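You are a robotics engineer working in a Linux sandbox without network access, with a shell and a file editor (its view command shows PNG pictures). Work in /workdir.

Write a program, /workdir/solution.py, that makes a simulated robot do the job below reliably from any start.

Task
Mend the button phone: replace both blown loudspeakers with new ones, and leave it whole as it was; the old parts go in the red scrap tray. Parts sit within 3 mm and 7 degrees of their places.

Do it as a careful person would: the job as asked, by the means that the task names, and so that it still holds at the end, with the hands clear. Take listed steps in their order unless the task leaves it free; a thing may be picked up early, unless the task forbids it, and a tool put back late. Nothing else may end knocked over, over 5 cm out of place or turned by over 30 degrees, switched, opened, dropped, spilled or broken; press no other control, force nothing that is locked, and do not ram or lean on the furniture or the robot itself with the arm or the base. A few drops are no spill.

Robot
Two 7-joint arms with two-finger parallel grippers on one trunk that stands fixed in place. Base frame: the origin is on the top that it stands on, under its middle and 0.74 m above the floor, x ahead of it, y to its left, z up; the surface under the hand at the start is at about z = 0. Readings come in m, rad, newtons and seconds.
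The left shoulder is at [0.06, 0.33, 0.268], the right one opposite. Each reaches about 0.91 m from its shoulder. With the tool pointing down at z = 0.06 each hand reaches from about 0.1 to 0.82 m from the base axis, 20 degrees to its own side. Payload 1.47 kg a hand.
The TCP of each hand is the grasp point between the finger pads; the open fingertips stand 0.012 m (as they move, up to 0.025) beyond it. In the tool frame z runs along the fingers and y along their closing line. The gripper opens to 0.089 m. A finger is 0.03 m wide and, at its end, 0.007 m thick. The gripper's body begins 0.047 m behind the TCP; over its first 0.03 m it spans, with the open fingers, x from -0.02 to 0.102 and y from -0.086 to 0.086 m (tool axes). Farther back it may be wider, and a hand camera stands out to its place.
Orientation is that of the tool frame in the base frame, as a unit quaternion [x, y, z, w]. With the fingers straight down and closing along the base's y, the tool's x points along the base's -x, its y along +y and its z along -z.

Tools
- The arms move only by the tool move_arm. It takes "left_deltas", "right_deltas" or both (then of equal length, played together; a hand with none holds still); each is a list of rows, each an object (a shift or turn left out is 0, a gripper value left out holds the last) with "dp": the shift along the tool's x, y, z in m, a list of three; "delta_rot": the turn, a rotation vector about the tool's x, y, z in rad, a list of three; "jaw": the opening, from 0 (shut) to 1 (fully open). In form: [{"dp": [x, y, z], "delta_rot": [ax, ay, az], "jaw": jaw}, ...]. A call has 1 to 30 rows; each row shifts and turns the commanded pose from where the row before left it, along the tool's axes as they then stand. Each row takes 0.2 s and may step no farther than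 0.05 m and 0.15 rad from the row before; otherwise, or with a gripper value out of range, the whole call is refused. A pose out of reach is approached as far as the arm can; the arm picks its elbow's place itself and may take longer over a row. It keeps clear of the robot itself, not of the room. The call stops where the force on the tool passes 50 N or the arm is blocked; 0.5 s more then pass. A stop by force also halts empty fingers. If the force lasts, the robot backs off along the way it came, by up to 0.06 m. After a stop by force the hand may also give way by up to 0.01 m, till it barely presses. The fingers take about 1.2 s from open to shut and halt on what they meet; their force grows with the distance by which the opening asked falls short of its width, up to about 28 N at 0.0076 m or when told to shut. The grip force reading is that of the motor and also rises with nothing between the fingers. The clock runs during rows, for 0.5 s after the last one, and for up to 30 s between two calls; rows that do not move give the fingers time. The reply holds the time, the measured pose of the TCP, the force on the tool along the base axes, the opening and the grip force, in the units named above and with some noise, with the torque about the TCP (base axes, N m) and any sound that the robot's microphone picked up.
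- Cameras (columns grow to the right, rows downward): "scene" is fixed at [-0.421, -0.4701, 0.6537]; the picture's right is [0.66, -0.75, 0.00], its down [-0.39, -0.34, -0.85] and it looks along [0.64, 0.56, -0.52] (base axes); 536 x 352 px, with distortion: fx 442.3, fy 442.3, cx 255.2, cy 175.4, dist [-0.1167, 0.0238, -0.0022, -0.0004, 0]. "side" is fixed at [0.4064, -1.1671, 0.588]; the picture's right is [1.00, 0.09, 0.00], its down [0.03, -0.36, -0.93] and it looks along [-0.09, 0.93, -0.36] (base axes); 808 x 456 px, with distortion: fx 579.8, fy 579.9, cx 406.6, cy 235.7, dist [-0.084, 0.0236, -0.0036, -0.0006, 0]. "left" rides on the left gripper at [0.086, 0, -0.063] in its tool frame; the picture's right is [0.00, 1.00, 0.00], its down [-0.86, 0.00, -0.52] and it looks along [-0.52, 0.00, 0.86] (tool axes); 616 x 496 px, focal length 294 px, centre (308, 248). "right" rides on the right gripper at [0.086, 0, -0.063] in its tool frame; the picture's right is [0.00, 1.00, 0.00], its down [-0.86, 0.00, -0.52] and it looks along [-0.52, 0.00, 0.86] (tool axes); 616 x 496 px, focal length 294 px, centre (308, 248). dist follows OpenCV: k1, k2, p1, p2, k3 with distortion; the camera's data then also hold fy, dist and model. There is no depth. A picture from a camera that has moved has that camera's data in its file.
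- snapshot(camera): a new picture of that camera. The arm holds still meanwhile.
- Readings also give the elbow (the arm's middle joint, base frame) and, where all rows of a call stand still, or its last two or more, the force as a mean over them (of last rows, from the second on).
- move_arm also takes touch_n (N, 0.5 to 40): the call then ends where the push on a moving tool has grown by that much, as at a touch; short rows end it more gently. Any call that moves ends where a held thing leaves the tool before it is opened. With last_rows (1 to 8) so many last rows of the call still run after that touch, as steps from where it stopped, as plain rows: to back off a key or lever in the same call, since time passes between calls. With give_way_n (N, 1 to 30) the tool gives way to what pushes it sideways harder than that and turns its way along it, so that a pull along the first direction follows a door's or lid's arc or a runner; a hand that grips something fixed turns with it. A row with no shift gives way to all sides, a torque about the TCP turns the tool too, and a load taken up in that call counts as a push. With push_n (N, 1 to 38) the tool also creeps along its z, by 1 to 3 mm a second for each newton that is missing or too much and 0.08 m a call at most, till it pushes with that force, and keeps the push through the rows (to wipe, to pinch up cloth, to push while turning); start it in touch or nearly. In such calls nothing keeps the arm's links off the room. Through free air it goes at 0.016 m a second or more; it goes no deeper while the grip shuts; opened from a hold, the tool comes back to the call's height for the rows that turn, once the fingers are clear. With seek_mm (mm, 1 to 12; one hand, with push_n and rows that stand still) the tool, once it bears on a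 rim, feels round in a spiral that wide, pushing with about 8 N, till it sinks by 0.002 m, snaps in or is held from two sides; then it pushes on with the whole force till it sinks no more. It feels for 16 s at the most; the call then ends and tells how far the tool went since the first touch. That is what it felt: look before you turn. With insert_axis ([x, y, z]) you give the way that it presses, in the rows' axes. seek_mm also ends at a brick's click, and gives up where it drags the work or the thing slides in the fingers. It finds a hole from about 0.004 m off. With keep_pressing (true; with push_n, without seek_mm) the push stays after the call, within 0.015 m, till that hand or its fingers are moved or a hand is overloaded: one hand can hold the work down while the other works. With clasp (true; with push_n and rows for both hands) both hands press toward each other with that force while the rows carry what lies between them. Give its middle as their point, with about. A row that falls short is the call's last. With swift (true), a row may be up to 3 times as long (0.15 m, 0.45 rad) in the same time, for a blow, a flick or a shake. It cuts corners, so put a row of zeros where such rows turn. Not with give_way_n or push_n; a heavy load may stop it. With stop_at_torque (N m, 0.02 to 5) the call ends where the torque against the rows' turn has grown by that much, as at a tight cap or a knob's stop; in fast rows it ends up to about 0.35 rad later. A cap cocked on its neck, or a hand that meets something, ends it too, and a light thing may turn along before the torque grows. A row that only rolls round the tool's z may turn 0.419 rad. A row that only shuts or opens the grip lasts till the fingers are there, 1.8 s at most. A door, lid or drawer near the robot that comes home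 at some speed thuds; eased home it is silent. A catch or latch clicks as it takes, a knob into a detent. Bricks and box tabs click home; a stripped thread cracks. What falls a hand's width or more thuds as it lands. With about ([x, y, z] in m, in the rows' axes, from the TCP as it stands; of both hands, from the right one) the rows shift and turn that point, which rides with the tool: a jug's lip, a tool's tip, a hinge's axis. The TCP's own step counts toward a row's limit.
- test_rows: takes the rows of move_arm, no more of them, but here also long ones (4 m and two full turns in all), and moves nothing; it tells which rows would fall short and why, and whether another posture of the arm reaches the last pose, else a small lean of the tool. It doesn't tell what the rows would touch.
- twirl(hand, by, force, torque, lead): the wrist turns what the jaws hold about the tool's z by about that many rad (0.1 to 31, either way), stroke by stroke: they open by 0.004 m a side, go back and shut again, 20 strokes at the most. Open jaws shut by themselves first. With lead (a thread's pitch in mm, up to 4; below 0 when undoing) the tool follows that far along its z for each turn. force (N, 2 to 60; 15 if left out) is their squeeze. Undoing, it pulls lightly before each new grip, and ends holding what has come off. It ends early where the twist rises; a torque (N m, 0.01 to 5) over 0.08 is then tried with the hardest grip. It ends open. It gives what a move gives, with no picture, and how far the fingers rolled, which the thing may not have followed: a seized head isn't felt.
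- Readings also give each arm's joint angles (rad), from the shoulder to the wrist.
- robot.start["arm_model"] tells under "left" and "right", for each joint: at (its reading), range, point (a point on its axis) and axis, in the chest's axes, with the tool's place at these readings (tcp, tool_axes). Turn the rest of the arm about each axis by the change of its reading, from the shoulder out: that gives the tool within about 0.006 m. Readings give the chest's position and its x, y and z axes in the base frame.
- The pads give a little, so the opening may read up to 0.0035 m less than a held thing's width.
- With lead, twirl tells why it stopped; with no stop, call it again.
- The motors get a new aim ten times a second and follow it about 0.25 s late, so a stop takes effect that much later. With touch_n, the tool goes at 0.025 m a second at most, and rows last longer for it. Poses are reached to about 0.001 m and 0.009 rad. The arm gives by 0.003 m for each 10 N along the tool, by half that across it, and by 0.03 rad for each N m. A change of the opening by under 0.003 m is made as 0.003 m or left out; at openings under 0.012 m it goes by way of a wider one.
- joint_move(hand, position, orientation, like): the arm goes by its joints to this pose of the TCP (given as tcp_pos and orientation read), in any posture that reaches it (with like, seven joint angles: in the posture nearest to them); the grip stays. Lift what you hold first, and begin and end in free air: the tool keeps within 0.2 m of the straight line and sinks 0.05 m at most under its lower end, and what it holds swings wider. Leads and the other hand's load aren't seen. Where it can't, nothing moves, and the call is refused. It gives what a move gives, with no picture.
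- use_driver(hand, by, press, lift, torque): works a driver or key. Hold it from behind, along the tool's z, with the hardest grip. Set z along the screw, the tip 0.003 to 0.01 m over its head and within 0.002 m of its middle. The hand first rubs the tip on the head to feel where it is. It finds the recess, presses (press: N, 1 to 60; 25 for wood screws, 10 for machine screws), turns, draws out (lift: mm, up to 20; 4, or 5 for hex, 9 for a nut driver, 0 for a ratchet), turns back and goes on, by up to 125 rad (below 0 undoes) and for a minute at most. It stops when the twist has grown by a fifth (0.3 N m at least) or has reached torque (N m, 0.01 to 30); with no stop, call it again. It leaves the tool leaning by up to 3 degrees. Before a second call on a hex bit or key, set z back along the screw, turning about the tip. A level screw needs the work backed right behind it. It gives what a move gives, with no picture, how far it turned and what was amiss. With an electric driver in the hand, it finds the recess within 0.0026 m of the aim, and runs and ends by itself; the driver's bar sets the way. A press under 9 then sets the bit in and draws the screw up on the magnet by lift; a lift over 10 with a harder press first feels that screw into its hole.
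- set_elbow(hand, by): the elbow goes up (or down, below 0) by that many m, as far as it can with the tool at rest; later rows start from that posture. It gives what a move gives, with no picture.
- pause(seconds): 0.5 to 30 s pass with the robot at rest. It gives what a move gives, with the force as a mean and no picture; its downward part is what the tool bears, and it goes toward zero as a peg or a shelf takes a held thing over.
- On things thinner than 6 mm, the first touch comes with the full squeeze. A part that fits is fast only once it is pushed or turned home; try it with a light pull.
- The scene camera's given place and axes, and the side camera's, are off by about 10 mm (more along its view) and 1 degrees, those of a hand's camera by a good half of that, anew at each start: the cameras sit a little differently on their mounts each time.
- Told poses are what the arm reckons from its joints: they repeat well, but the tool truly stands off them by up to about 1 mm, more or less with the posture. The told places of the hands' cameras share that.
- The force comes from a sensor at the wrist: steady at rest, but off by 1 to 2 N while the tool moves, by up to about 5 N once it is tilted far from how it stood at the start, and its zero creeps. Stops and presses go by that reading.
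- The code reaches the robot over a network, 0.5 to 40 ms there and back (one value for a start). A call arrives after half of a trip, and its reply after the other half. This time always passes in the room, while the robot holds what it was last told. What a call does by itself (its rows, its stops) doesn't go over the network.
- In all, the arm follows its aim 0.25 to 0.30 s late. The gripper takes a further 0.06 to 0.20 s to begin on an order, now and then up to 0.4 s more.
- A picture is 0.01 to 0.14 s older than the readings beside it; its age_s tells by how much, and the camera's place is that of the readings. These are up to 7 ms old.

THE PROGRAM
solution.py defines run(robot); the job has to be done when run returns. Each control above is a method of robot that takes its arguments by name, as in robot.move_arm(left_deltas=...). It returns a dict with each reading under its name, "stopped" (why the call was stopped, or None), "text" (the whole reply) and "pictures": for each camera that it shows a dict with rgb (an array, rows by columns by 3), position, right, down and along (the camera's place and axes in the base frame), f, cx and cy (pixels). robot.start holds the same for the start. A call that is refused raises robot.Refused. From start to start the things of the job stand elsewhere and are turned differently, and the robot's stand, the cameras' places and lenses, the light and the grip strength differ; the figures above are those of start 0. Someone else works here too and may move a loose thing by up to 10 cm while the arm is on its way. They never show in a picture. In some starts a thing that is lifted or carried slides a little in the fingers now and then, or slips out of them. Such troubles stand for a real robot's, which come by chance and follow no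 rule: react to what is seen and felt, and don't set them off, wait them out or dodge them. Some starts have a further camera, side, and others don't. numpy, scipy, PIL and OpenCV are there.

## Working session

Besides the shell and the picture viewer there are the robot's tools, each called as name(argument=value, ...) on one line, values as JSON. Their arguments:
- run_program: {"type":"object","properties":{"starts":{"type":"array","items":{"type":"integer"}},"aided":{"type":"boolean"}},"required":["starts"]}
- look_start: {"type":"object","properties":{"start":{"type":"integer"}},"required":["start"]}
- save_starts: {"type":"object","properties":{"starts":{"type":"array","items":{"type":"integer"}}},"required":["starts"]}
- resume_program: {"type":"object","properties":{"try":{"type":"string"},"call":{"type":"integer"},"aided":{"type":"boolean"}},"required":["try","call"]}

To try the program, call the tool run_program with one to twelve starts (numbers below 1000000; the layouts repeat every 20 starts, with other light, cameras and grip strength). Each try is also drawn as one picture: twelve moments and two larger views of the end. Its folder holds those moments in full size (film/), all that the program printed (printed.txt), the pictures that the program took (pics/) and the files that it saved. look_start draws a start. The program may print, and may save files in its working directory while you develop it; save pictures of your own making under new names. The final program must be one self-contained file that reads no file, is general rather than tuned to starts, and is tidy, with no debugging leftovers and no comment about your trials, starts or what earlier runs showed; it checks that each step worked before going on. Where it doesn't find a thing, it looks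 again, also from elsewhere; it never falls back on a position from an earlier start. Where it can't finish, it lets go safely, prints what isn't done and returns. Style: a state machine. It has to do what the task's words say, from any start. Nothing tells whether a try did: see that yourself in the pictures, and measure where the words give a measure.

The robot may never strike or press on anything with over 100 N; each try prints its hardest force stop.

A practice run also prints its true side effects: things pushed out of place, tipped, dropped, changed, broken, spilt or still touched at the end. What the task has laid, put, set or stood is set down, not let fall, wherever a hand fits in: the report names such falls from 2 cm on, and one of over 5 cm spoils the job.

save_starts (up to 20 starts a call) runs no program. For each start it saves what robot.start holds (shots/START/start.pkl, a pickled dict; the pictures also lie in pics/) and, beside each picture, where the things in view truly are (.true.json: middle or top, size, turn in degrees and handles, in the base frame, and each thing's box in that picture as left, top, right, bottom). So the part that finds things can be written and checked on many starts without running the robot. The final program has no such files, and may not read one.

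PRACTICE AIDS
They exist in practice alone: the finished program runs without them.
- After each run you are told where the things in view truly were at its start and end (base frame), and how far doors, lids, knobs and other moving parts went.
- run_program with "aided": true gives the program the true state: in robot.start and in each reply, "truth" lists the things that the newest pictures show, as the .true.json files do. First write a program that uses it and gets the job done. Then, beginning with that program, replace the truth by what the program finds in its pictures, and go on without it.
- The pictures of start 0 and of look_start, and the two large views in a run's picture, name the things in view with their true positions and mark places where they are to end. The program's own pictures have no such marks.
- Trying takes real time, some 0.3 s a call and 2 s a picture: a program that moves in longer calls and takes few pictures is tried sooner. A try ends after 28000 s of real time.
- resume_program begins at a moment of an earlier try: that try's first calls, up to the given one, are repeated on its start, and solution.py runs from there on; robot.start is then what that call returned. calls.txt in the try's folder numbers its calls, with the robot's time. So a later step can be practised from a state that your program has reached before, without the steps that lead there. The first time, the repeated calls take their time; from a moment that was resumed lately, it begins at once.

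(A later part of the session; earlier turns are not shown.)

run_program(starts=[0,15,11], aided=true)

```text
start 0: the program crashed; ended at 110 s after 84 calls; force stops 0; side effects: none; picture: runs/022_start0/film.png
truly, at the start (base frame, m): new loudspeaker middle [0.077, -0.058, 0.005], turned 178.0 degrees; new loudspeaker middle [0.397, 0.078, 0.005], turned 174.0 degrees; button phone body middle [0.275, 0.16, 0.024], turned -90.0 degrees; green back cover middle [0.275, 0.16, 0.038], turned -90.0 degrees; red scrap tray top [0.275, -0.225, 0.004], turned -90.0 degrees; spares board middle [0.275, -0.06, 0.004], turned -90.0 degrees; button phone leaflet middle [0.638, 0.102, 0.133], turned -96.0 degrees; red scrap tray middle [0.275, -0.225, 0.013], turned -90.0 degrees
truly, at the end (base frame, m): 
Traceback (most recent call last):
  File "solution.py", line 1541, in run
    n=turn(turned(want),where); views('after',n)
                                ~~~~~^^^^^^^^^^^
  File "solution.py", line 1514, in views
    t=true(); print('TRUE',tag,t['centre'],t['tilt'],t['yaw'])
  File "solution.py", line 1512, in true
    return min((t for t in T if t['name']=='new loudspeaker'),key=lambda t:np.linalg.norm(np.array(t['centre'][:2])-part.pose[:2,3]))
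ValueError: min() iterable argument is empty

start 15: the program crashed; ended at 63 s after 48 calls; force stops 0; side effects: fx speaker1 is still touched; fx back is still touched; picture: runs/022_start15/film.png
truly, at the start (base frame, m): new loudspeaker middle [0.205, -0.085, 0.013], turned -148.0 degrees; new loudspeaker middle [0.13, -0.007, 0.013], turned -97.0 degrees; button phone body middle [0.275, 0.16, 0.024], turned -90.0 degrees; green back cover middle [0.275, 0.16, 0.038], turned -90.0 degrees; red scrap tray top [0.275, -0.225, 0.004], turned -90.0 degrees; red scrap tray middle [0.275, -0.225, 0.013], turned -90.0 degrees; button phone leaflet middle [0.588, 0.273, 0.133], turned -89.0 degrees; spares board middle [0.172, -0.045, 0.004], turned -101.0 degrees
truly, at the end (base frame, m): new loudspeaker middle [0.205, -0.084, 0.013], turned -148.0 degrees; new loudspeaker middle [0.325, -0.048, 0.035], turned -177.0 degrees; button phone body middle [0.275, 0.16, 0.024], turned -90.0 degrees; green back cover middle [0.275, 0.16, 0.038], turned -90.0 degrees; red scrap tray top [0.275, -0.225, 0.004], turned -90.0 degrees; spares board middle [0.172, -0.045, 0.004], turned -101.0 degrees; red scrap tray middle [0.275, -0.225, 0.013], turned -90.0 degrees; button phone leaflet middle [0.588, 0.273, 0.133], turned -89.0 degrees
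Traceback (most recent call last):
  File "solution.py", line 1541, in run
    n=turn(turned(want),where); views('after',n)
  File "solution.py", line 1533, in turn
    J.carry(place); arm.look(); n=(J.holding_pose(place)@real_in)[:3,2]; J.set_down(place)
                                                                         ~~~~~~~~~~^^^^^^^
  File "solution.py", line 1455, in g
    r=f(self,*a,**k)
  File "solution.py", line 1135, in set_down
    raise Trouble(f"the {self.part.name} found no level ground to stand on")
<run_path>.Trouble: the new loudspeaker found no level ground to stand on

start 11: the program crashed; ended at 116 s after 84 calls; force stops 0; side effects: none; picture: runs/022_start11/film.png
truly, at the start (base frame, m): new loudspeaker middle [0.356, 0.199, 0.005], turned 13.0 degrees; new loudspeaker middle [0.323, -0.024, 0.013], turned -29.0 degrees; button phone body middle [0.275, 0.16, 0.024], turned -90.0 degrees; green back cover middle [0.275, 0.16, 0.038], turned -90.0 degrees; red scrap tray top [0.275, -0.225, 0.004], turned -90.0 degrees; spares board middle [0.287, -0.063, 0.004], turned -90.0 degrees; button phone leaflet middle [0.605, 0.138, 0.133], turned -107.0 degrees; red scrap tray middle [0.275, -0.225, 0.013], turned -90.0 degrees
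truly, at the end (base frame, m): 
Traceback (most recent call last):
  File "solution.py", line 1541, in run
    n=turn(turned(want),where); views('after',n)
                                ~~~~~^^^^^^^^^^^
  File "solution.py", line 1514, in views
    t=true(); print('TRUE',tag,t['centre'],t['tilt'],t['yaw'])
  File "solution.py", line 1512, in true
    return min((t for t in T if t['name']=='new loudspeaker'),key=lambda t:np.linalg.norm(np.array(t['centre'][:2])-part.pose[:2,3]))
ValueError: min() iterable argument is empty
```

```bash
cd /workdir && ls && wc -l src/*.py && cat exp1.py && cat mk.sh && cat dev_hooks.py
```

```text
crop.py
dev_hooks.py
dv.py
e1.py
e10.py
e11.py
e12.py
e13.py
e2.py
e3.py
e4.py
e5.py
e6.py
e7.py
e8.py
e9.py
ed.py
exp1.py
lib0.py
mk.sh
mont.py
old
pics
runs
shots
solution.py
src
start0
tmp
truth.py
  122 src/a_geom.py
   94 src/b_view.py
   84 src/c_fit.py
  166 src/d_models.py
  160 src/e_arm.py
   81 src/f_bench.py
  692 src/g_job.py
 1399 total

# ---- experiment: tumble a speaker and look at it
def run(robot):
    J=Job(robot); _J[0]=J
    J.survey()()
    arm=J.arm
    J.steps=[s for s in J.steps if s.part.kind is NEW][:1]; J.step.goal=ASIDE; part=J.part
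    J.locate(); J.locate()
    def true():
        J.hover(part.pose,(heading_and_lean(arm.aim)[0],(0,0,0)))
        T=robot.snapshot(camera=arm.side)['truth']
        return min((t for t in T if t['name']=='new loudspeaker'),key=lambda t:np.linalg.norm(np.array(t['centre'][:2])-part.pose[:2,3]))
    def views(tag,n):
        t=true(); print('TRUE',tag,t['centre'],t['tilt'],t['yaw'])
        c=np.array(t['centre'])
        if t['tilt']>160 or t['tilt']<20:
            n=UP if NEW_SPEAKER.find(J.view,flat(*c,0),.012,[.01]) else -UP; print('TRUE face',n)
        x=np.cross(n,(.3,.5,.8)); x/=np.linalg.norm(x); P=np.eye(4); P[:3,:3]=np.c_[x,np.cross(n,x),n]; P[:3,3]=c+n*.005; part.pose=P
        az=arm.azimuth(P)
        for tw in (-2.2,-1,.3,1.6) if n[2]<.5 else ():
            try:
                g=hand_pose(P[:3,3]+.03*UP,az+tw)
                if J.bench.room_for_hand(g)>-.02 and J.can_grip(g): J.hover(P,(az+tw,(0,0,0)))
            except Trouble as e: print(e)
    def turn(believed,where):
        """grips as if the speaker had this attitude and rights it"""
        c=part.model.middle(part.pose); real=part.pose
        part.pose=shifted(believed,c-part.model.middle(believed)); B=part.pose
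        J.view=None; J.grip(); real_in=J.in_hand@inverse(B)@real
        pl=[p for p in J.free_places()]
        pl.sort(key=lambda p:np.linalg.norm(p[:2,3]-where))
        place=first(p for p in pl if J.can_put(p)); print('place',_sh(place),righting(J.in_hand))
        J.carry(place); arm.look(); n=(J.holding_pose(place)@real_in)[:3,2]; J.set_down(place)
        n[2]=0; return n/np.linalg.norm(n)
    def turned(want):
        """the attitude to pretend so that righting leads to the wanted one"""
        return part.pose if want else part.pose@UPSIDE_DOWN
    for where in ((.40,.0),(.5,-.2)):
        for want in (0,1):
            for k in range(4):
                n=turn(turned(want),where); views('after',n)
                if part.pose[2,2]*(2*want-1)>.9: break
#!/bin/sh
cd /workdir
python - "$@" <<'P'
import glob,sys
s='\n\n'.join(open(f).read().rstrip('\n')+'\n' for f in sorted(glob.glob('src/[a-z]_*.py')))
for extra in sys.argv[1:]: s+=open(extra).read()
open('solution.py','w').write(s); compile(s,'solution.py','exec'); print(len(s.split('\n')),'lines')
P

# ---- development only
import pickle as _pk, time as _time
np.set_printoptions(suppress=True,linewidth=200,precision=1)
_n=[0]; _J=[None]; _T=[None]
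_print=print
def print(*a):
    with open('log.txt','a') as f: _print(*a,file=f)
def _sh(p): return np.r_[p[:3,3]*1e3,np.degrees(turn_of(flat(0,0,0,-yaw_of(p))@p)[:2]),np.degrees(yaw_of(p))]
def _look(self):
    r=self.robot.snapshot(camera=self.side); picture=r["pictures"][self.side]
    _n[0]+=1; J=_J[0]
    ok,buf=cv2.imencode('.png',np.asarray(picture['rgb'])[:,:,::-1])
    d={'pic':{k:v for k,v in picture.items() if k!='rgb'},'png':buf,'pose':self.pose,'mount':self.mount.copy(),'opening':self.opening,'side':self.side,'truth':r.get('truth'),
       'in_hand':J.in_hand,'part':J.steps[0].part.name if J.steps else None,'ppose':J.steps[0].part.pose if J.steps else None,'phone':J.phone}
    _pk.dump(d,open('v%03d.pkl'%_n[0],'wb'))
    tr=[(t['centre'],t['yaw'],t['tilt']) for t in r.get('truth') or [] if J.steps and J.part.name in t['name'] and 'centre' in t]
    print(f'      look v{_n[0]:03d}',tr or '')
    return View(picture,self.pose[:3,3],self.mount)
Arm.look=_look
_send=Arm.send
def _s(self,rows,**o):
    r=_send(self,rows,**o); t=self.reading['text']
    ex=[l[:160] for l in t.split('\n') if l.startswith('heard') or 'reach' in l]
    if r or ex or o: print('      ',self.reading['t'],o or '',(r or '').replace('the force on the tool changed by as much as was asked; the commanded pose now lies on the row\'s line, as far along as the tool got','touch').replace('stopped in ','')[:200],ex or '',self.pose[:3,3]*1e3,self.read('contact_force'),self.opening)
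    return r
Arm.send=_s
_reach=Arm.reaches
def _r(self,*t):
    ok=_reach(self,*t)
    if not ok: print('      no reach',self.side,t[-1][:3,3]*1e3,round(np.degrees(heading_and_lean(t[-1])[0])),round(lean_of(t[-1]),2))
    return ok
Arm.reaches=_r
_mv=Arm.move
def _m(self,*t,**k):
    if len(t)>3: print('      detour',[p[:3,3]*1e3 for p in t])
    return _mv(self,*t,**k)
Arm.move=_m
def _wrap(name,after=None):
    f=getattr(Job,name)
    def g(self,*a,**k):
        _J[0]=self
        if after is None: print(f"{(self.arm or self.arms[0]).reading['t']:.0f}s {name}",self.part.name if self.steps else '',self.arm.side if self.arm else '')
        r=f(self,*a,**k)
        if after: print('   ',name,after(self,r,*a))
        return r
    setattr(Job,name,g)
for _k in 'survey plan locate change_hands grip lay_aside scrap insert press inspect recover give_up withdraw seek'.split(): _wrap(_k)
_wrap('calibrate',lambda s,r,*a:(_sh(r),_sh(inverse(CAMERA_MOUNT)@s.arm.mount)))
_wrap('recognise',lambda s,r,*a:None if r is None else (_sh(r),'home' if s.part.at_home else '',_sh(inverse(s.part.home)@r) if s.part.at_home else ''))
_wrap('look_at_grip',lambda s,r,*a:_sh(UPSIDE_DOWN@s.in_hand))
_wrap('find_tray',lambda s,r,*a:_sh(s.tray))
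_wrap('lies_at_home',lambda s,r,*a:(r,_sh(inverse(s.part.home)@s.part.pose)))
_wrap('set_down',lambda s,r,*a:_sh(a[0]))
_cg=Job.check_grip
def _c(self):
    if self.arm.reading['stopped'] and self.step.goal==HOME: print('       off home',_sh(inverse(self.part.home)@self.arm.pose@self.in_hand))
    _cg(self)
Job.check_grip=_c
_ns=Job.next_step
def _next(self):
    r=_ns(self); n=[0]
    st={k:v for k,v in self.__dict__.items() if k not in('robot','arms','main','arm','parts','steps','bench','view')}
    st['arms']=[{k:v for k,v in a.__dict__.items() if k not in('robot','reading')} for a in self.arms]
    ix=lambda a:self.arms.index(a)
    st['main'],st['arm']=ix(self.main),ix(self.arm)
    st['parts']=[dict(p.__dict__,kind=[k for k in 'COVER INNER CELL NEW BLOWN'.split() if globals()[k] is p.kind][0]) for p in self.parts]
    st['steps']=[(s.goal,self.parts.index(s.part),ix(s.arm)) for s in self.steps]
    st['bench']={k:v for k,v in self.bench.__dict__.items() if k not in ('views','points')}
    _pk.dump(st,open('state%04d.pkl'%(10*self.arm.reading['t']),'wb'))
    return r
Job.next_step=_next
def _restore(J,f):
    st=_pk.load(open(f,'rb'))
    for a,d in zip(J.arms,st.pop('arms')): a.__dict__.update(d)
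    J.main,J.arm=J.arms[st.pop('main')],J.arms[st.pop('arm')]
    J.parts=[Part(**dict(p,kind=globals()[p['kind']])) for p in st.pop('parts')]
    J.steps=[Step(g,J.parts[p],J.arms[a]) for g,p,a in st.pop('steps')]
    J.bench=Bench.__new__(Bench); J.bench.__dict__.update(st.pop('bench'))
    J.bench.points=np.dstack([np.dstack(np.indices(Bench.SHAPE))*Bench.CELL+Bench.CORNER,np.zeros(Bench.SHAPE)])
    J.__dict__.update(st); J.survey=J.locate
RESUME=None
def run(robot):
    J=Job(robot); t0=_time.time()
    if RESUME: _restore(J,RESUME)
    try: J.run()
    finally:
        L=open('log.txt').read().split('\n')
        _print(f"real {_time.time()-t0:.0f}s; done {sum(l.startswith('done') for l in L)};",[l[:90] for l in L if l.startswith(('trouble','NOT'))][:12])
```

```bash
cd /workdir && cat src/a_geom.py src/b_view.py src/c_fit.py
```

```text
"""Mend the button phone: open it, swap both loudspeakers, close it again.

The hand cameras find every thing by fitting a model of its top face.  A state
machine (class Job) takes one part after the other to its next place, and looks
and feels after each step whether that has worked.

Lengths are in m, angles in rad, poses are 4 x 4 matrices in the base frame.
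A part's frame lies in the middle of its top face, with z up and x toward the
end that is marked in red.
"""
from contextlib import suppress
from dataclasses import dataclass, field
from functools import partial
from itertools import chain, islice

import cv2
import numpy as np
from scipy import ndimage, optimize
from scipy.spatial.transform import Rotation

UP = np.array([0.0, 0.0, 1.0])


class Trouble(Exception):
    """A step did not work as it should."""


# ---------------------------------------------------------------- geometry

def frame(position=(0, 0, 0), turn=(0, 0, 0)):
    """The pose with this position and rotation vector."""
    pose = np.eye(4)
    pose[:3, :3] = Rotation.from_rotvec(turn).as_matrix()
    pose[:3, 3] = position
    return pose


def flat(x, y, z, yaw):
    """The pose of a thing that lies level."""
    return frame((x, y, z), (0, 0, yaw))


def inverse(pose):
    back = np.eye(4)
    back[:3, :3] = pose[:3, :3].T
    back[:3, 3] = -pose[:3, :3].T @ pose[:3, 3]
    return back


def apply(pose, points):
    return np.asarray(points) @ pose[:3, :3].T + pose[:3, 3]


def shifted(pose, shift):
    """The pose moved along the base axes."""
    return frame(shift) @ pose


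def at_height(pose, z):
    return shifted(pose, (0, 0, z - pose[2, 3]))


def levelled(pose):
    return flat(*pose[:3, 3], yaw_of(pose))


def turn_of(pose):
    return Rotation.from_matrix(pose[:3, :3]).as_rotvec()


def yaw_of(pose):
    return np.arctan2(pose[1, 0], pose[0, 0])


def tilt_of(part):
    """How far a part is from facing up."""
    return np.arccos(np.clip(part[2, 2], -1, 1))


def lean_of(tool):
    """How far the tool is from pointing down."""
    return np.pi - tilt_of(tool)


def gap(a, b):
    """Distance and angle between two poses."""
    return np.linalg.norm(a[:3, 3] - b[:3, 3]), np.linalg.norm(turn_of(inverse(a) @ b))


def apart(a, b):
    """Level distance between two poses."""
    return np.linalg.norm(a[:2, 3] - b[:2, 3])


def distinct(poses, distance):
    """Yields the poses, but not those that lie close to an earlier one."""
    kept = []
    for pose in poses:
        if all(apart(pose, other) > distance for other in kept):
            kept.append(pose)
            yield pose


def first(items):
    return next(iter(items), None)


def wrap(angle):
    return (angle + np.pi) % (2 * np.pi) - np.pi


def hand_pose(position, heading, lean=(0, 0, 0)):
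    """The tool pointing down, its camera standing out toward heading."""
    return flat(*position, heading) @ frame(turn=(np.pi, 0, 0)) @ frame(turn=lean)


def heading_and_lean(pose):
    """The inverse of hand_pose."""
    axis = np.cross(-UP, pose[:3, 2])
    swing = axis / max(np.linalg.norm(axis), 1e-12) * lean_of(pose)
    upright = frame(turn=-swing) @ pose
    return yaw_of(upright), upright[:3, :3].T @ swing
# ---------------------------------------------------------------- pictures

CAMERA_PITCH = 0.5439
CAMERA_MOUNT = frame((0.086, 0, -0.063), (0, -CAMERA_PITCH, 0)) @ frame(turn=(0, 0, np.pi / 2))


def is_mat(r, g, b):
    return (b > 1.2 * r) & (b > g) & (b > 50)


def is_wood(r, g, b):
    return (r > 1.5 * b) & (r > 1.1 * g) & (r < 1.6 * g) & (r > 60)


def is_bench(r, g, b):
    return is_mat(r, g, b) | is_wood(r, g, b)


def is_edge(r, g, b):
    return ndimage.morphological_gradient(np.log([r, g, b]), (1, 3, 3)).max(axis=0) > 0.16


def is_bare(r, g, b):
    return ndimage.binary_erosion(is_bench(r, g, b) & ~is_edge(r, g, b))


def is_seam(r, g, b):
    """An edge with the bench's colours on both sides, as the spares board has it."""
    things = ndimage.binary_opening(~is_bench(r, g, b), np.ones((5, 5)))
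    return is_edge(r, g, b) & ~ndimage.binary_dilation(things, iterations=6)


def is_pale(r, g, b):
    return ~is_bench(r, g, b) & (np.minimum(r, b) > 0.65 * np.maximum(r, g)) & (g > 80)


def is_red(r, g, b):
    return (r > 1.9 * g) & (g < 1.6 * b) & (r > 60)


def is_brown(r, g, b):
    return (r > 1.25 * g) & (g > 1.1 * b) & (r < 2.6 * g) & (r < 125) & (g < 75)


def channels(photo):
    return ndimage.gaussian_filter(photo, (0.8, 0.8, 0)).transpose(2, 0, 1) + 1


class View:
    """A picture of a hand camera, with the pose of the tool that carries it."""

    def __init__(self, picture, tcp, mount):
        self.rgb = np.asarray(picture["rgb"], np.float32)
        self.optics = np.array([[picture["f"], 0, picture["cx"] - 0.5],
                                [0, picture["f"], picture["cy"] - 0.5], [0, 0, 1]])
        axes = np.column_stack([picture[name] for name in ("right", "down", "along")])
        self.tool = frame(tcp, Rotation.from_matrix(axes @ CAMERA_MOUNT[:3, :3].T).as_rotvec())
        self.mount, self.masks = mount, {}

    @property
    def camera(self):
        return self.tool @ self.mount

    def project(self, points):
        rays = apply(inverse(self.camera), points) @ self.optics.T
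        return rays[..., :2] / np.maximum(rays[..., 2:], 1e-3)

    def colours(self, pixels):
        """The colours at a two-dimensional array of pixels; black beyond the picture."""
        return cv2.remap(self.rgb, pixels.astype(np.float32), None, cv2.INTER_LINEAR)

    def rectified(self, centre, axes, half):
        """A plane as a picture, half steps to either side of its centre along its two axes."""
        back = inverse(self.camera)
        plane = np.column_stack([back[:3, :3] @ axes.T, apply(back, centre - half @ axes)])
        return cv2.warpPerspective(self.rgb, self.optics @ plane, tuple(2 * half + 1),
                                   flags=cv2.INTER_LINEAR | cv2.WARP_INVERSE_MAP)

    def along_sight(self, pose, z):
        """The pose moved along the line of sight to this height."""
        sight = pose[:3, 3] - self.camera[:3, 3]
        return shifted(pose, sight * (z - pose[2, 3]) / sight[2])

    def settled(self, pose, heights, tolerance):
        """Distance is what a picture tells worst: puts the pose at a known height close to it."""
        z = min(heights, key=lambda z: abs(z - pose[2, 3]))
        return self.along_sight(pose, z) if abs(z - pose[2, 3]) < tolerance else pose

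    def shows(self, test, points):
        """Whether these points in space pass a test of the colours; False beyond the picture."""
        pixels = np.moveaxis(self.project(points)[..., ::-1], -1, 0)
        if test not in self.masks:
            self.masks[test] = test(*channels(self.rgb))
        return ndimage.map_coordinates(self.masks[test], pixels, order=0)
# ---------------------------------------------------------------- fitting edges

PIXEL_NOISE = 0.4
# How far a pose may be off its guess: along, then about its own axes.
LEVEL = (0.01, 0.01, 0.0003, 0.001, 0.001, 0.2)
LOOSE = (0.01, 0.01, 0.01, 0.3, 0.3, 0.2)
GRIPPED = (0.004, 0.001, 0.002, 0.005, 0.1, 0.01)
MOUNT_PLAY = (0.006, 0.006, 0.006, 0.01, 0.01, 0.01)


def match_edges(model, pose, view, reach):
    """Seeks each edge point of the model within reach pixels across its edge.

    Returns the pixels found, the edge's normals, and which points were found.
    """
    pixels = view.project(apply(pose, model.points))
    along = view.project(apply(pose, model.ends)) - view.project(apply(pose, model.starts))
    normals = np.column_stack([-along[:, 1], along[:, 0]])
    normals /= np.maximum(np.linalg.norm(normals, axis=1, keepdims=True), 1e-9)
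    offsets = np.arange(-reach - 2, reach + 2.1, 0.5)
    profile = view.colours(pixels[:, None] + offsets[:, None] * normals[:, None])
    step, level, offsets = profile[:, 4:] - profile[:, :-4], profile[:, 2:-2], offsets[2:-2]
    wanted, middle = model.outside - model.inside, (model.outside + model.inside) / 2
    contrast = np.linalg.norm(wanted, axis=1, keepdims=True)
    rise = np.einsum("pkc,pc->pk", step, wanted / contrast)
    gain = np.linalg.norm(level, axis=2) / np.linalg.norm(middle, axis=1, keepdims=True)
    likely = ((rise > 0.75 * np.linalg.norm(step, axis=2)) & (rise > 0.2 * gain * contrast)
              & (gain > 0.2) & (rise == ndimage.maximum_filter1d(rise, 5, axis=1)))
    likely[:, :2] = likely[:, -2:] = False
    merit = np.where(likely, rise * np.exp(-0.5 * (offsets / reach) ** 2), 0)
    rows, peak = np.arange(len(pixels)), np.clip(merit.argmax(axis=1), 2, len(offsets) - 3)
    before, top, after = (rise[rows, peak + k] for k in (-2, 0, 2))
    fine = 0.5 * (after - before) / np.maximum(2 * top - before - after, 1e-6)
    found = pixels + (offsets[peak] + np.clip(fine, -0.5, 0.5))[:, None] * normals
    return found, normals, merit.max(axis=1) > 0


def edge_errors(model, pose, view, match):
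    found, normals, valid = match
    pixels = view.project(apply(pose, model.points[valid]))
    return ((pixels - found[valid]) * normals[valid]).sum(axis=1)


def agreement(model, pose, view):
    """The share of the model's edges that the view shows where this pose has them."""
    errors = edge_errors(model, pose, view, match_edges(model, pose, view, 2))
    return (abs(errors) < 0.9).sum() / len(model.points)


def best_change(errors, play, scale):
    """The small poses, within their play, that make the pixel errors least; outliers count little."""
    def changes(scaled):
        return [frame(six[:3], six[3:]) for six in (scaled * play).reshape(-1, 6)]

    def residuals(scaled):
        error = np.concatenate(errors(*changes(scaled)))
        softened = np.sign(error) * scale * np.sqrt(np.log1p((error / scale) ** 2))
        return np.concatenate([softened / PIXEL_NOISE, scaled])

    return changes(optimize.least_squares(residuals, np.zeros(len(play)), method="lm").x)


def fit(model, guess, view, play, reaches):
    """The pose near the guess at which the model's edges fit the view best."""
    pose = guess
    for reach in reaches:
        match = match_edges(model, pose, view, reach)
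        pose = guess @ best_change(lambda change: [edge_errors(model, guess @ change, view, match)],
                                   play, reach / 3)[0]
    return pose


def fit_mount(model, guess, views, poses):
    """Corrects the views' shared mount so that they all show the model at one pose; returns it."""
    pairs = [(view, match_edges(model, pose, view, 2)) for view, pose in zip(views, poses)]
    mount = views[0].mount

    def errors(change, mount_change):
        mount[:] = CAMERA_MOUNT @ mount_change
        return [edge_errors(model, guess @ change, *pair) for pair in pairs]

    change, mount_change = best_change(errors, LEVEL + MOUNT_PLAY, 10)
    mount[:] = CAMERA_MOUNT @ mount_change
    return guess @ change
```

```bash
cd /workdir && cat src/d_models.py src/e_arm.py src/f_bench.py
```

```text
# ---------------------------------------------------------------- what the things look like

GREEN, GREY, RED, BLACK = (82, 105, 55), (160, 155, 148), (190, 55, 45), (50, 48, 44)
CREAM, PRINT, DIM = (215, 200, 175), (175, 162, 140), (90, 100, 105)
EDGE_STEP = 0.001


@dataclass
class Mark:
    """A patch of one colour; with a ground colour, its outline is an edge to be fitted."""
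    outline: np.ndarray     # closed and anticlockwise
    colour: tuple
    ground: tuple = None


def disc(x, radius, colour, ground=None, z=0.0):
    angle = np.linspace(0, 2 * np.pi, int(2 * np.pi * radius / EDGE_STEP))
    outline = np.column_stack([x + radius * np.cos(angle), radius * np.sin(angle), z + 0 * angle])
    return Mark(outline, colour, ground)


def box(x, y, length, width, colour, ground=None, z=0.0):
    corners = [np.array([x + i * length / 2, y + j * width / 2, z])
               for i, j in ((1, 1), (-1, 1), (-1, -1), (1, -1), (1, 1))]
    sides = [np.linspace(a, b, int(np.linalg.norm(b - a) / EDGE_STEP), endpoint=False)
             for a, b in zip(corners, corners[1:])]
    return Mark(np.vstack(sides + corners[:1]), colour, ground)


def yaws(step, end=360):
    return [flat(0, 0, 0, yaw) for yaw in np.radians(np.arange(0, end, step))]


def flatter_twin(pose, view):
    """A disc looks the same at two tilts; this is the pose with the smaller one."""
    sight = view.camera[:3, 3] - pose[:3, 3]
    twin = pose @ frame(turn=np.pi * pose[:3, :3].T @ sight / np.linalg.norm(sight))
    return twin @ frame(turn=(0, 0, np.pi)) if twin[2, 2] > pose[2, 2] else pose


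class Model:
    """A kind of thing, and how to find it in a view."""
    least_likeness = 0.4

    def __init__(self, size, grain, attitudes):
        self.length, self.width, self.height = size
        self.round = self.length == self.width
        self.grain, self.attitudes = grain, attitudes

    def middle(self, pose):
        return apply(pose, (0, 0, -self.height / 2))

    def search(self, view, centre, span, attitudes):
        """Rough poses within span of centre, the most alike first."""
        margin = (np.array([self.length, self.width]) / 2 / self.grain).astype(int) + 8
        found = []
        for attitude in attitudes:
            axes = attitude[:3, :2].T * (1, 1, 0) * self.grain
            half = margin + int(span / np.linalg.norm(axes, axis=1).min())
            likeness = self.likeness(view.rectified(centre, axes, half))
            peaks = likeness >= np.maximum(cv2.dilate(likeness, np.ones((9, 9))),
                                           self.least_likeness)
            for cell in np.argwhere(peaks):
                shift = (cell - np.array(likeness.shape) // 2)[::-1] @ axes
                if np.linalg.norm(shift) <= span:
                    found.append((likeness[tuple(cell)], shifted(attitude, centre + shift)))
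        return found

    def find(self, view, near, span, heights=None, attitudes=None):
        """The poses at which the view shows such a thing within span of near, the surest first."""
        found = [pair for z in heights or [near[2, 3]]
                 for pair in self.search(view, np.append(near[:2, 3], z), span,
                                         attitudes or self.attitudes)]
        rough = distinct([pose for _, pose in sorted(found, key=lambda pair: -pair[0])], 0.008)
        return list(distinct(self.confirm(view, list(islice(rough, 25))), self.width / 2))


class Marked(Model):
    """A thing that is known by the marks on its top, given in the order of painting."""

    def __init__(self, size, grain, attitudes, sureness, marks):
        super().__init__(size, grain, attitudes)
        self.sureness = sureness
        edged = [mark for mark in marks if mark.ground]
        self.starts = np.vstack([mark.outline[:-1] for mark in edged])
        self.ends = np.vstack([mark.outline[1:] for mark in edged])
        self.points = (self.starts + self.ends) / 2
        counts = [len(mark.outline) - 1 for mark in edged]
        self.inside = np.repeat([mark.colour for mark in edged], counts, axis=0)
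        self.outside = np.repeat([mark.ground for mark in edged], counts, axis=0)

        half = (marks[0].outline[:, :2].max(axis=0) / grain).astype(int)
        canvas = np.full((*(8 * half[::-1] + 4), 3), marks[0].colour, np.float32)
        for mark in marks:
            corners = 4 * (mark.outline[:, :2] / grain + half) + 1.5
            cv2.fillPoly(canvas, [np.round(16 * corners).astype(np.int32)], mark.colour, shift=4)
        canvas = cv2.resize(canvas, tuple(2 * half + 1), interpolation=cv2.INTER_AREA)
        self.pattern = cv2.GaussianBlur(canvas, (0, 0), 0.8)

    def likeness(self, photo):
        return cv2.matchTemplate(cv2.GaussianBlur(photo, (0, 0), 0.6), self.pattern,
                                 cv2.TM_CCOEFF_NORMED)

    def confirm(self, view, guesses, play=LOOSE, shown=1.0):
        """The fitted poses of those guesses that the view bears out, the surest first."""
        reaches = (3, 2, 2) if self.round else (8, 4, 2, 2)
        fits = [fit(self, guess, view, play, reaches) for guess in guesses]
        if self.round:
            fits = [fit(self, flatter_twin(pose, view), view, play, (2,)) for pose in fits]
        rated = [(agreement(self, pose, view), pose) for pose in fits]
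        rated.sort(key=lambda pair: -pair[0])
        return [pose for share, pose in rated if share >= shown * self.sureness]


class Plain(Model):
    """A thing that is known by its colour and size."""
    least_likeness = 0.45

    def __init__(self, size, grain, attitudes, has_colour):
        super().__init__(size, grain, attitudes)
        self.has_colour = has_colour

    def likeness(self, photo):
        """How much more of the colour there is inside the outline than around it."""
        own = self.has_colour(*channels(photo)).astype(np.float32)
        seen = np.maximum(own, photo.max(axis=2) > 45)
        inner = (np.array([self.length, self.width]) / 2 / self.grain).astype(int) * 2 + 1
        own_in, seen_in, own_all, seen_all = (
            cv2.boxFilter(mask, -1, tuple(size), normalize=False)
            for size in (inner, inner + 10) for mask in (own, seen))
        inside = own_in / np.maximum(seen_in, 0.5 * inner.prod())
        return inside - (own_all - own_in + 1) / (seen_all - seen_in + 1)

    def confirm(self, view, guesses):
        return [pose for pose in guesses if not self.round or self.outlined(view, pose)]

    def outlined(self, view, pose):
        """Whether the disc has a sharp edge on most sides, which a shadow has not."""
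        rays = disc(0, self.width / 2, None).outline[:, None] * np.arange(0.7, 1.75, 0.05)[:, None]
        colours = np.log(view.colours(view.project(apply(pose, rays))) + 10)
        steps = np.linalg.norm(colours[:, 4:] - colours[:, :-4], axis=2).max(axis=1)
        return (steps > 0.4).mean() > 0.75


SEAT = 0.049    # of a loudspeaker, from the middle of the phone
LEANING = [yaw @ frame(turn=(tilt, 0, 0)) for tilt in (0.65, 1.0) for yaw in yaws(30, 180)]

BACK_COVER = Marked((0.142, 0.058, 0.015), 0.002, yaws(6), 0.7, [
    box(0, 0, 0.138, 0.054, GREEN),
    *(disc(x, 0.01385, BLACK, GREEN, z=0.00015) for x in (-SEAT, SEAT)),
    *(box(x, 0, 0.0029, 0.0399, BLACK, GREEN) for x in np.linspace(-0.027, 0.001, 5)),
    box(0.024, 0, 0.01435, 0.0264, RED, GREEN, z=0.0002),
    disc(0.024, 0.0037, BLACK, RED, z=0.0003)])
INNER_COVER = Marked((0.134, 0.051, 0.0135), 0.002, yaws(6), 0.7, [
    box(0, 0, 0.130, 0.048, GREY),
    *(disc(x, 0.0108, BLACK, GREY) for x in (-SEAT, SEAT)),
    *(box(SEAT, y, 0.0258, 0.0078, RED, GREY) for y in (-0.019, 0.019))])
BATTERY = Marked((0.065, 0.043, 0.011), 0.002, yaws(10), 0.65, [
    box(0, 0, 0.07, 0.048, DIM),
    box(0, 0, 0.06405, 0.04277, CREAM, DIM),
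    box(-0.005, 0.005, 0.042, 0.014, PRINT),
    box(0.02655, 0, 0.00855, 0.0405, RED, CREAM, z=0.00015)])
NEW_SPEAKER = Marked((0.022, 0.022, 0.010), 0.0013, [np.eye(4), *LEANING], 0.85, [
    disc(0, 0.011, GREY), disc(0, 0.00928, BLACK, GREY), disc(0, 0.00403, GREY, BLACK)])
BLOWN_SPEAKER = Plain((0.022, 0.022, 0.010), 0.0015, [np.eye(4)], is_brown)
TRAY = Plain((0.13, 0.10, 0.025), 0.003, yaws(7.5, 180), is_red)


# ---------------------------------------------------------------- arms

SHOULDER = (0.06, 0.33)
FULL_OPENING = 0.089
WRIST_RANGE = np.radians(150)   # of its roll, to either side


def fingertip(opening):
    """How far the fingertips stand beyond the TCP."""
    return np.interp(opening, [0, 0.022, 0.03, 0.04, 0.05, 0.06, 0.075, 0.089],
                     [0.0248, 0.0255, 0.0252, 0.0245, 0.0232, 0.0213, 0.0177, 0.0127])


def overlook(x, y, height):
    """The pose at which the camera, on the robot's side of the hand, looks straight down."""
    tool = hand_pose((0, 0, 0), np.pi, (0, CAMERA_PITCH, 0))
    return shifted(tool, (x, y, height) - (tool @ CAMERA_MOUNT)[:3, 3])


class Arm:
    """One arm with its gripper and camera, moved to absolute poses."""

    def __init__(self, robot, side):
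        self.robot, self.side = robot, side
        self.sign = 1 if side == "left" else -1
        self.shoulder = np.array([SHOULDER[0], self.sign * SHOULDER[1]])
        self.reading = robot.start
        self.mount, self.calibrated = CAMERA_MOUNT.copy(), False
        self.start_afresh()

    def start_afresh(self):
        """Takes the measured pose as the commanded one, from which the rows count."""
        self.aim = self.pose
        self.doubt = 1.0        # variance of the aim, relative to that of one reading
        self.heading = self.azimuth(self.aim) + self.sign * self.read("joint angles")[6]

    def read(self, name):
        return self.reading[f"{self.side}_{name}"]

    @property
    def pose(self):
        turn = Rotation.from_quat(self.read("orientation")).as_rotvec()
        return frame(self.read("tcp_pos"), turn)

    @property
    def opening(self):
        return self.read("grip_width")

    def azimuth(self, pose):
        x, y = pose[:2, 3] - self.shoulder
        return np.arctan2(y, x)

    def twist(self, pose):
        """About how far the wrist has to roll from its middle for this pose."""
        return wrap(heading_and_lean(pose)[0] - self.azimuth(pose))

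    def path(self, targets, step, turn_step=0.14):
        """Poses at short steps through the targets, and the wound-up heading at their end."""
        poses, last = [self.aim], self.aim
        heading = self.heading + wrap(heading_and_lean(last)[0] - self.heading)
        for target in targets:
            lean, new_lean = heading_and_lean(last)[1], heading_and_lean(target)[1]
            roll = wrap(heading_and_lean(target)[0] - heading)
            shift = target[:3, 3] - last[:3, 3]
            if abs(roll) > 0.3 or np.linalg.norm(shift[:2]) > 0.05:
                roll = self.azimuth(target) + self.twist(target) - heading
            angle = abs(roll) + np.linalg.norm(new_lean - lean)
            count = max(1, int(np.ceil(max(np.linalg.norm(shift) / step, angle / turn_step))))
            for part in np.arange(1, count + 1) / count:
                poses.append(hand_pose(last[:3, 3] + part * shift, heading + part * roll,
                                       lean + part * (new_lean - lean)))
            last, heading = target, heading + roll
        return poses, heading

    @staticmethod
    def rows(poses):
        steps = [inverse(a) @ b for a, b in zip(poses, poses[1:])]
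        return [{"dp": s[:3, 3].tolist(), "delta_rot": turn_of(s).tolist()} for s in steps]

    def reaches(self, *targets):
        """Whether the arm can go through these poses; nothing moves."""
        for step, turn_step in ((0.1, 0.4), (0.2, 0.8), (0.4, 1.5)):
            rows = self.rows(self.path(targets, step, turn_step)[0])
            if len(rows) <= 30:
                try:
                    reply = self.robot.test_rows(**{f"{self.side}_deltas": rows})
                except self.robot.Refused:
                    break
                return "fall short" not in reply["text"]
        return False

    def send(self, rows, **options):
        self.reading = self.robot.move_arm(**{f"{self.side}_deltas": rows}, **options)
        return self.reading["stopped"]

    def follow(self, targets, step, opening=None, rest=0, **options):
        """Goes straight from target to target; returns why the move was cut short, or None."""
        poses, heading = self.path(targets, step)
        rows = self.rows(poses + poses[-1:] * rest)
        if opening is not None:
            rows[0]["jaw"] = opening / FULL_OPENING
        stopped = None
        while rows and not stopped:
            stopped, rows = self.send(rows[:30], **options), rows[30:]
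        if not stopped:
            self.doubt += 0.05 + (gap(self.aim, targets[-1])[0] / 0.1) ** 2
            self.aim, self.heading = targets[-1], heading
        return stopped

    def move(self, *targets, step=0.04, opening=None, rest=0):
        """Goes through free air, and makes sure of the arrival."""
        stopped = self.follow(targets, step, opening, rest)
        distance, angle = gap(self.pose, self.aim)
        if stopped or distance > 0.004 or angle > 0.03:
            self.start_afresh()
            raise Trouble(f"the {self.side} hand did not arrive ({stopped or 'out of reach'})")
        self.doubt /= self.doubt + 1
        error = inverse(self.aim) @ self.pose
        self.aim = self.aim @ frame(self.doubt * error[:3, 3], self.doubt * turn_of(error))

    def feel(self, target, force=3.0, step=0.001):
        """Goes slowly and without turning toward the target; returns whether something was met."""
        way = target[:3, 3] - self.aim[:3, 3]
        if self.follow([shifted(self.aim, way)], step, touch_n=force):
            done = (self.pose - self.aim)[:3, 3] @ way / (way @ way)
            self.aim = shifted(self.aim, done * way)
            self.doubt += 1
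            return True
        return False

    def swing(self, target):
        """Goes by the joints, high above the bench, into the posture with the elbow up."""
        posture = [-self.sign * self.azimuth(target), -0.3, 0, 2.1, 0, 1.3,
                   self.sign * self.twist(target)]
        self.reading = self.robot.joint_move(
            hand=self.side, position=target[:3, 3].tolist(), like=posture,
            orientation=Rotation.from_matrix(target[:3, :3]).as_quat().tolist())
        self.start_afresh()
        if self.reading["stopped"]:
            raise Trouble(f"the {self.side} arm was stopped ({self.reading['stopped']})")

    def set_opening(self, opening):
        self.send([{"jaw": opening / FULL_OPENING}])

    def heard(self, sound):
        return any(line.startswith("heard") and sound in line
                   for line in self.reading["text"].splitlines())

    def look(self):
        picture = self.robot.snapshot(camera=self.side)["pictures"][self.side]
        return View(picture, self.pose[:3, 3], self.mount)

    def looks_past_fingers(self):
        """Two views, of which one shows what the fingers hide in the other."""
        for opening in sorted((FULL_OPENING, 0.015), key=lambda width: abs(width - self.opening)):
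            if abs(opening - self.opening) > 0.01:
                self.set_opening(opening)
            yield self.look()
# ---------------------------------------------------------------- the bench

COLUMNS = (((0, 0), 0.05), (SHOULDER, 0.07), ((SHOULDER[0], -SHOULDER[1]), 0.07))   # of the robot
JIG = (0.25, 0.09)
TALL = 0.28     # nothing on the bench is taller than this
APRON = 0.21    # wood farther than this from the mat might be the floor, which looks alike
HEM = 0.016     # the mat is flush with the wood, so that its edge is no obstacle


def rectangle(x_range, y_range, step):
    """Points that fill a level rectangle about the origin."""
    xs, ys = (np.linspace(low, high, int((high - low) / step) + 2)
              for low, high in (x_range, y_range))
    return np.array([(x, y, 0) for x in xs for y in ys])


def patch_sizes(cells):
    """For each of these cells, how many others hang together with it."""
    patches = ndimage.label(cells, np.ones((3, 3)))[0]
    return np.bincount(patches.ravel())[patches] * cells


# The gripper's body, its camera and the wrist, in the tool frame.
HAND = np.vstack([rectangle((-0.03, 0.04), (-0.086, 0.086), 0.03) - 0.05 * UP,
                  rectangle((0.04, 0.11), (-0.05, 0.05), 0.03) - 0.05 * UP,
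                  *(rectangle((-0.03, 0.04), (-0.05, 0.05), 0.04) - z * UP for z in (0.12, 0.2)),
                  *(rectangle((-0.08, 0.08), (-0.1, 0.1), 0.05) - z * UP for z in (0.3, 0.38))])


class Bench:
    """A map of where the bench is bare, and of how far the nearest tall thing is."""
    CELL, CORNER, SHAPE = 0.004, np.array([-0.1, -0.7]), (220, 350)

    def __init__(self, views, phone):
        spots = np.dstack(np.indices(self.SHAPE)) * self.CELL + self.CORNER
        self.points = np.dstack([spots, np.zeros(self.SHAPE)])
        bare, mat, wood, seam, pale = (
            np.any([view.shows(test, self.points) for view in views], axis=0)
            for test in (is_bare, is_mat, is_wood, is_seam, is_pale))
        jig = self.covered(phone, *JIG)
        off_mat = self.distance_to(self.hull(mat))
        bare &= (patch_sizes(seam) < 10) & ~(wood & (off_mat < 0)) & (off_mat < APRON)
        self.bare = (bare | (abs(off_mat) < HEM)) & ~jig
        tall = ndimage.binary_opening(pale & ~mat & ~wood & ~jig, np.ones((9, 9)))
        tall = ndimage.binary_closing(tall, np.ones((15, 15)))
        for spot, radius in COLUMNS:
            tall |= np.linalg.norm(spots - spot, axis=2) < radius
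        self.room = self.distance_to(tall)

    def hull(self, cells):
        """The convex hull of the largest patch of these cells."""
        sizes = patch_sizes(cells)
        corners = cv2.convexHull(np.argwhere(sizes == sizes.max())[:, ::-1].astype(np.int32))
        return cv2.fillConvexPoly(np.zeros(self.SHAPE, np.uint8), corners, 1) > 0

    def distance_to(self, cells):
        """How far each cell is from these; below 0 within their outline."""
        outside, inside = map(ndimage.distance_transform_edt, (~cells, cells))
        return self.CELL * (outside - inside)

    def room_at(self, points):
        cells = (points[:, :2] - self.CORNER) / self.CELL
        return ndimage.map_coordinates(self.room, cells.T, order=1, mode="nearest")

    def room_for_hand(self, pose):
        points = apply(pose, HAND)
        return self.room_at(points[points[:, 2] < TALL]).min(initial=1)

    def covered(self, pose, length, width):
        """The cells under a rectangle."""
        local = abs(apply(inverse(levelled(pose)), self.points))
        return (local[..., 0] < length / 2) & (local[..., 1] < width / 2)

    def bare_places(self, model, handle, yaw, taken):
        """The points at which a part, and the fingers beside its handle, have bare bench."""
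        middle = flat(*self.points[self.SHAPE[0] // 2, self.SHAPE[1] // 2], yaw)
        margin = 0.05 if model.round else 0.024
        footprint = self.covered(middle, model.length + margin, model.width + margin)
        footprint |= self.covered(middle @ frame((handle, 0, 0)), 0.05, model.width + 0.05)
        blocked = (~self.bare | taken).astype(np.float32)
        return self.points[cv2.filter2D(blocked, -1, footprint.astype(np.float32)) < 0.5]
```

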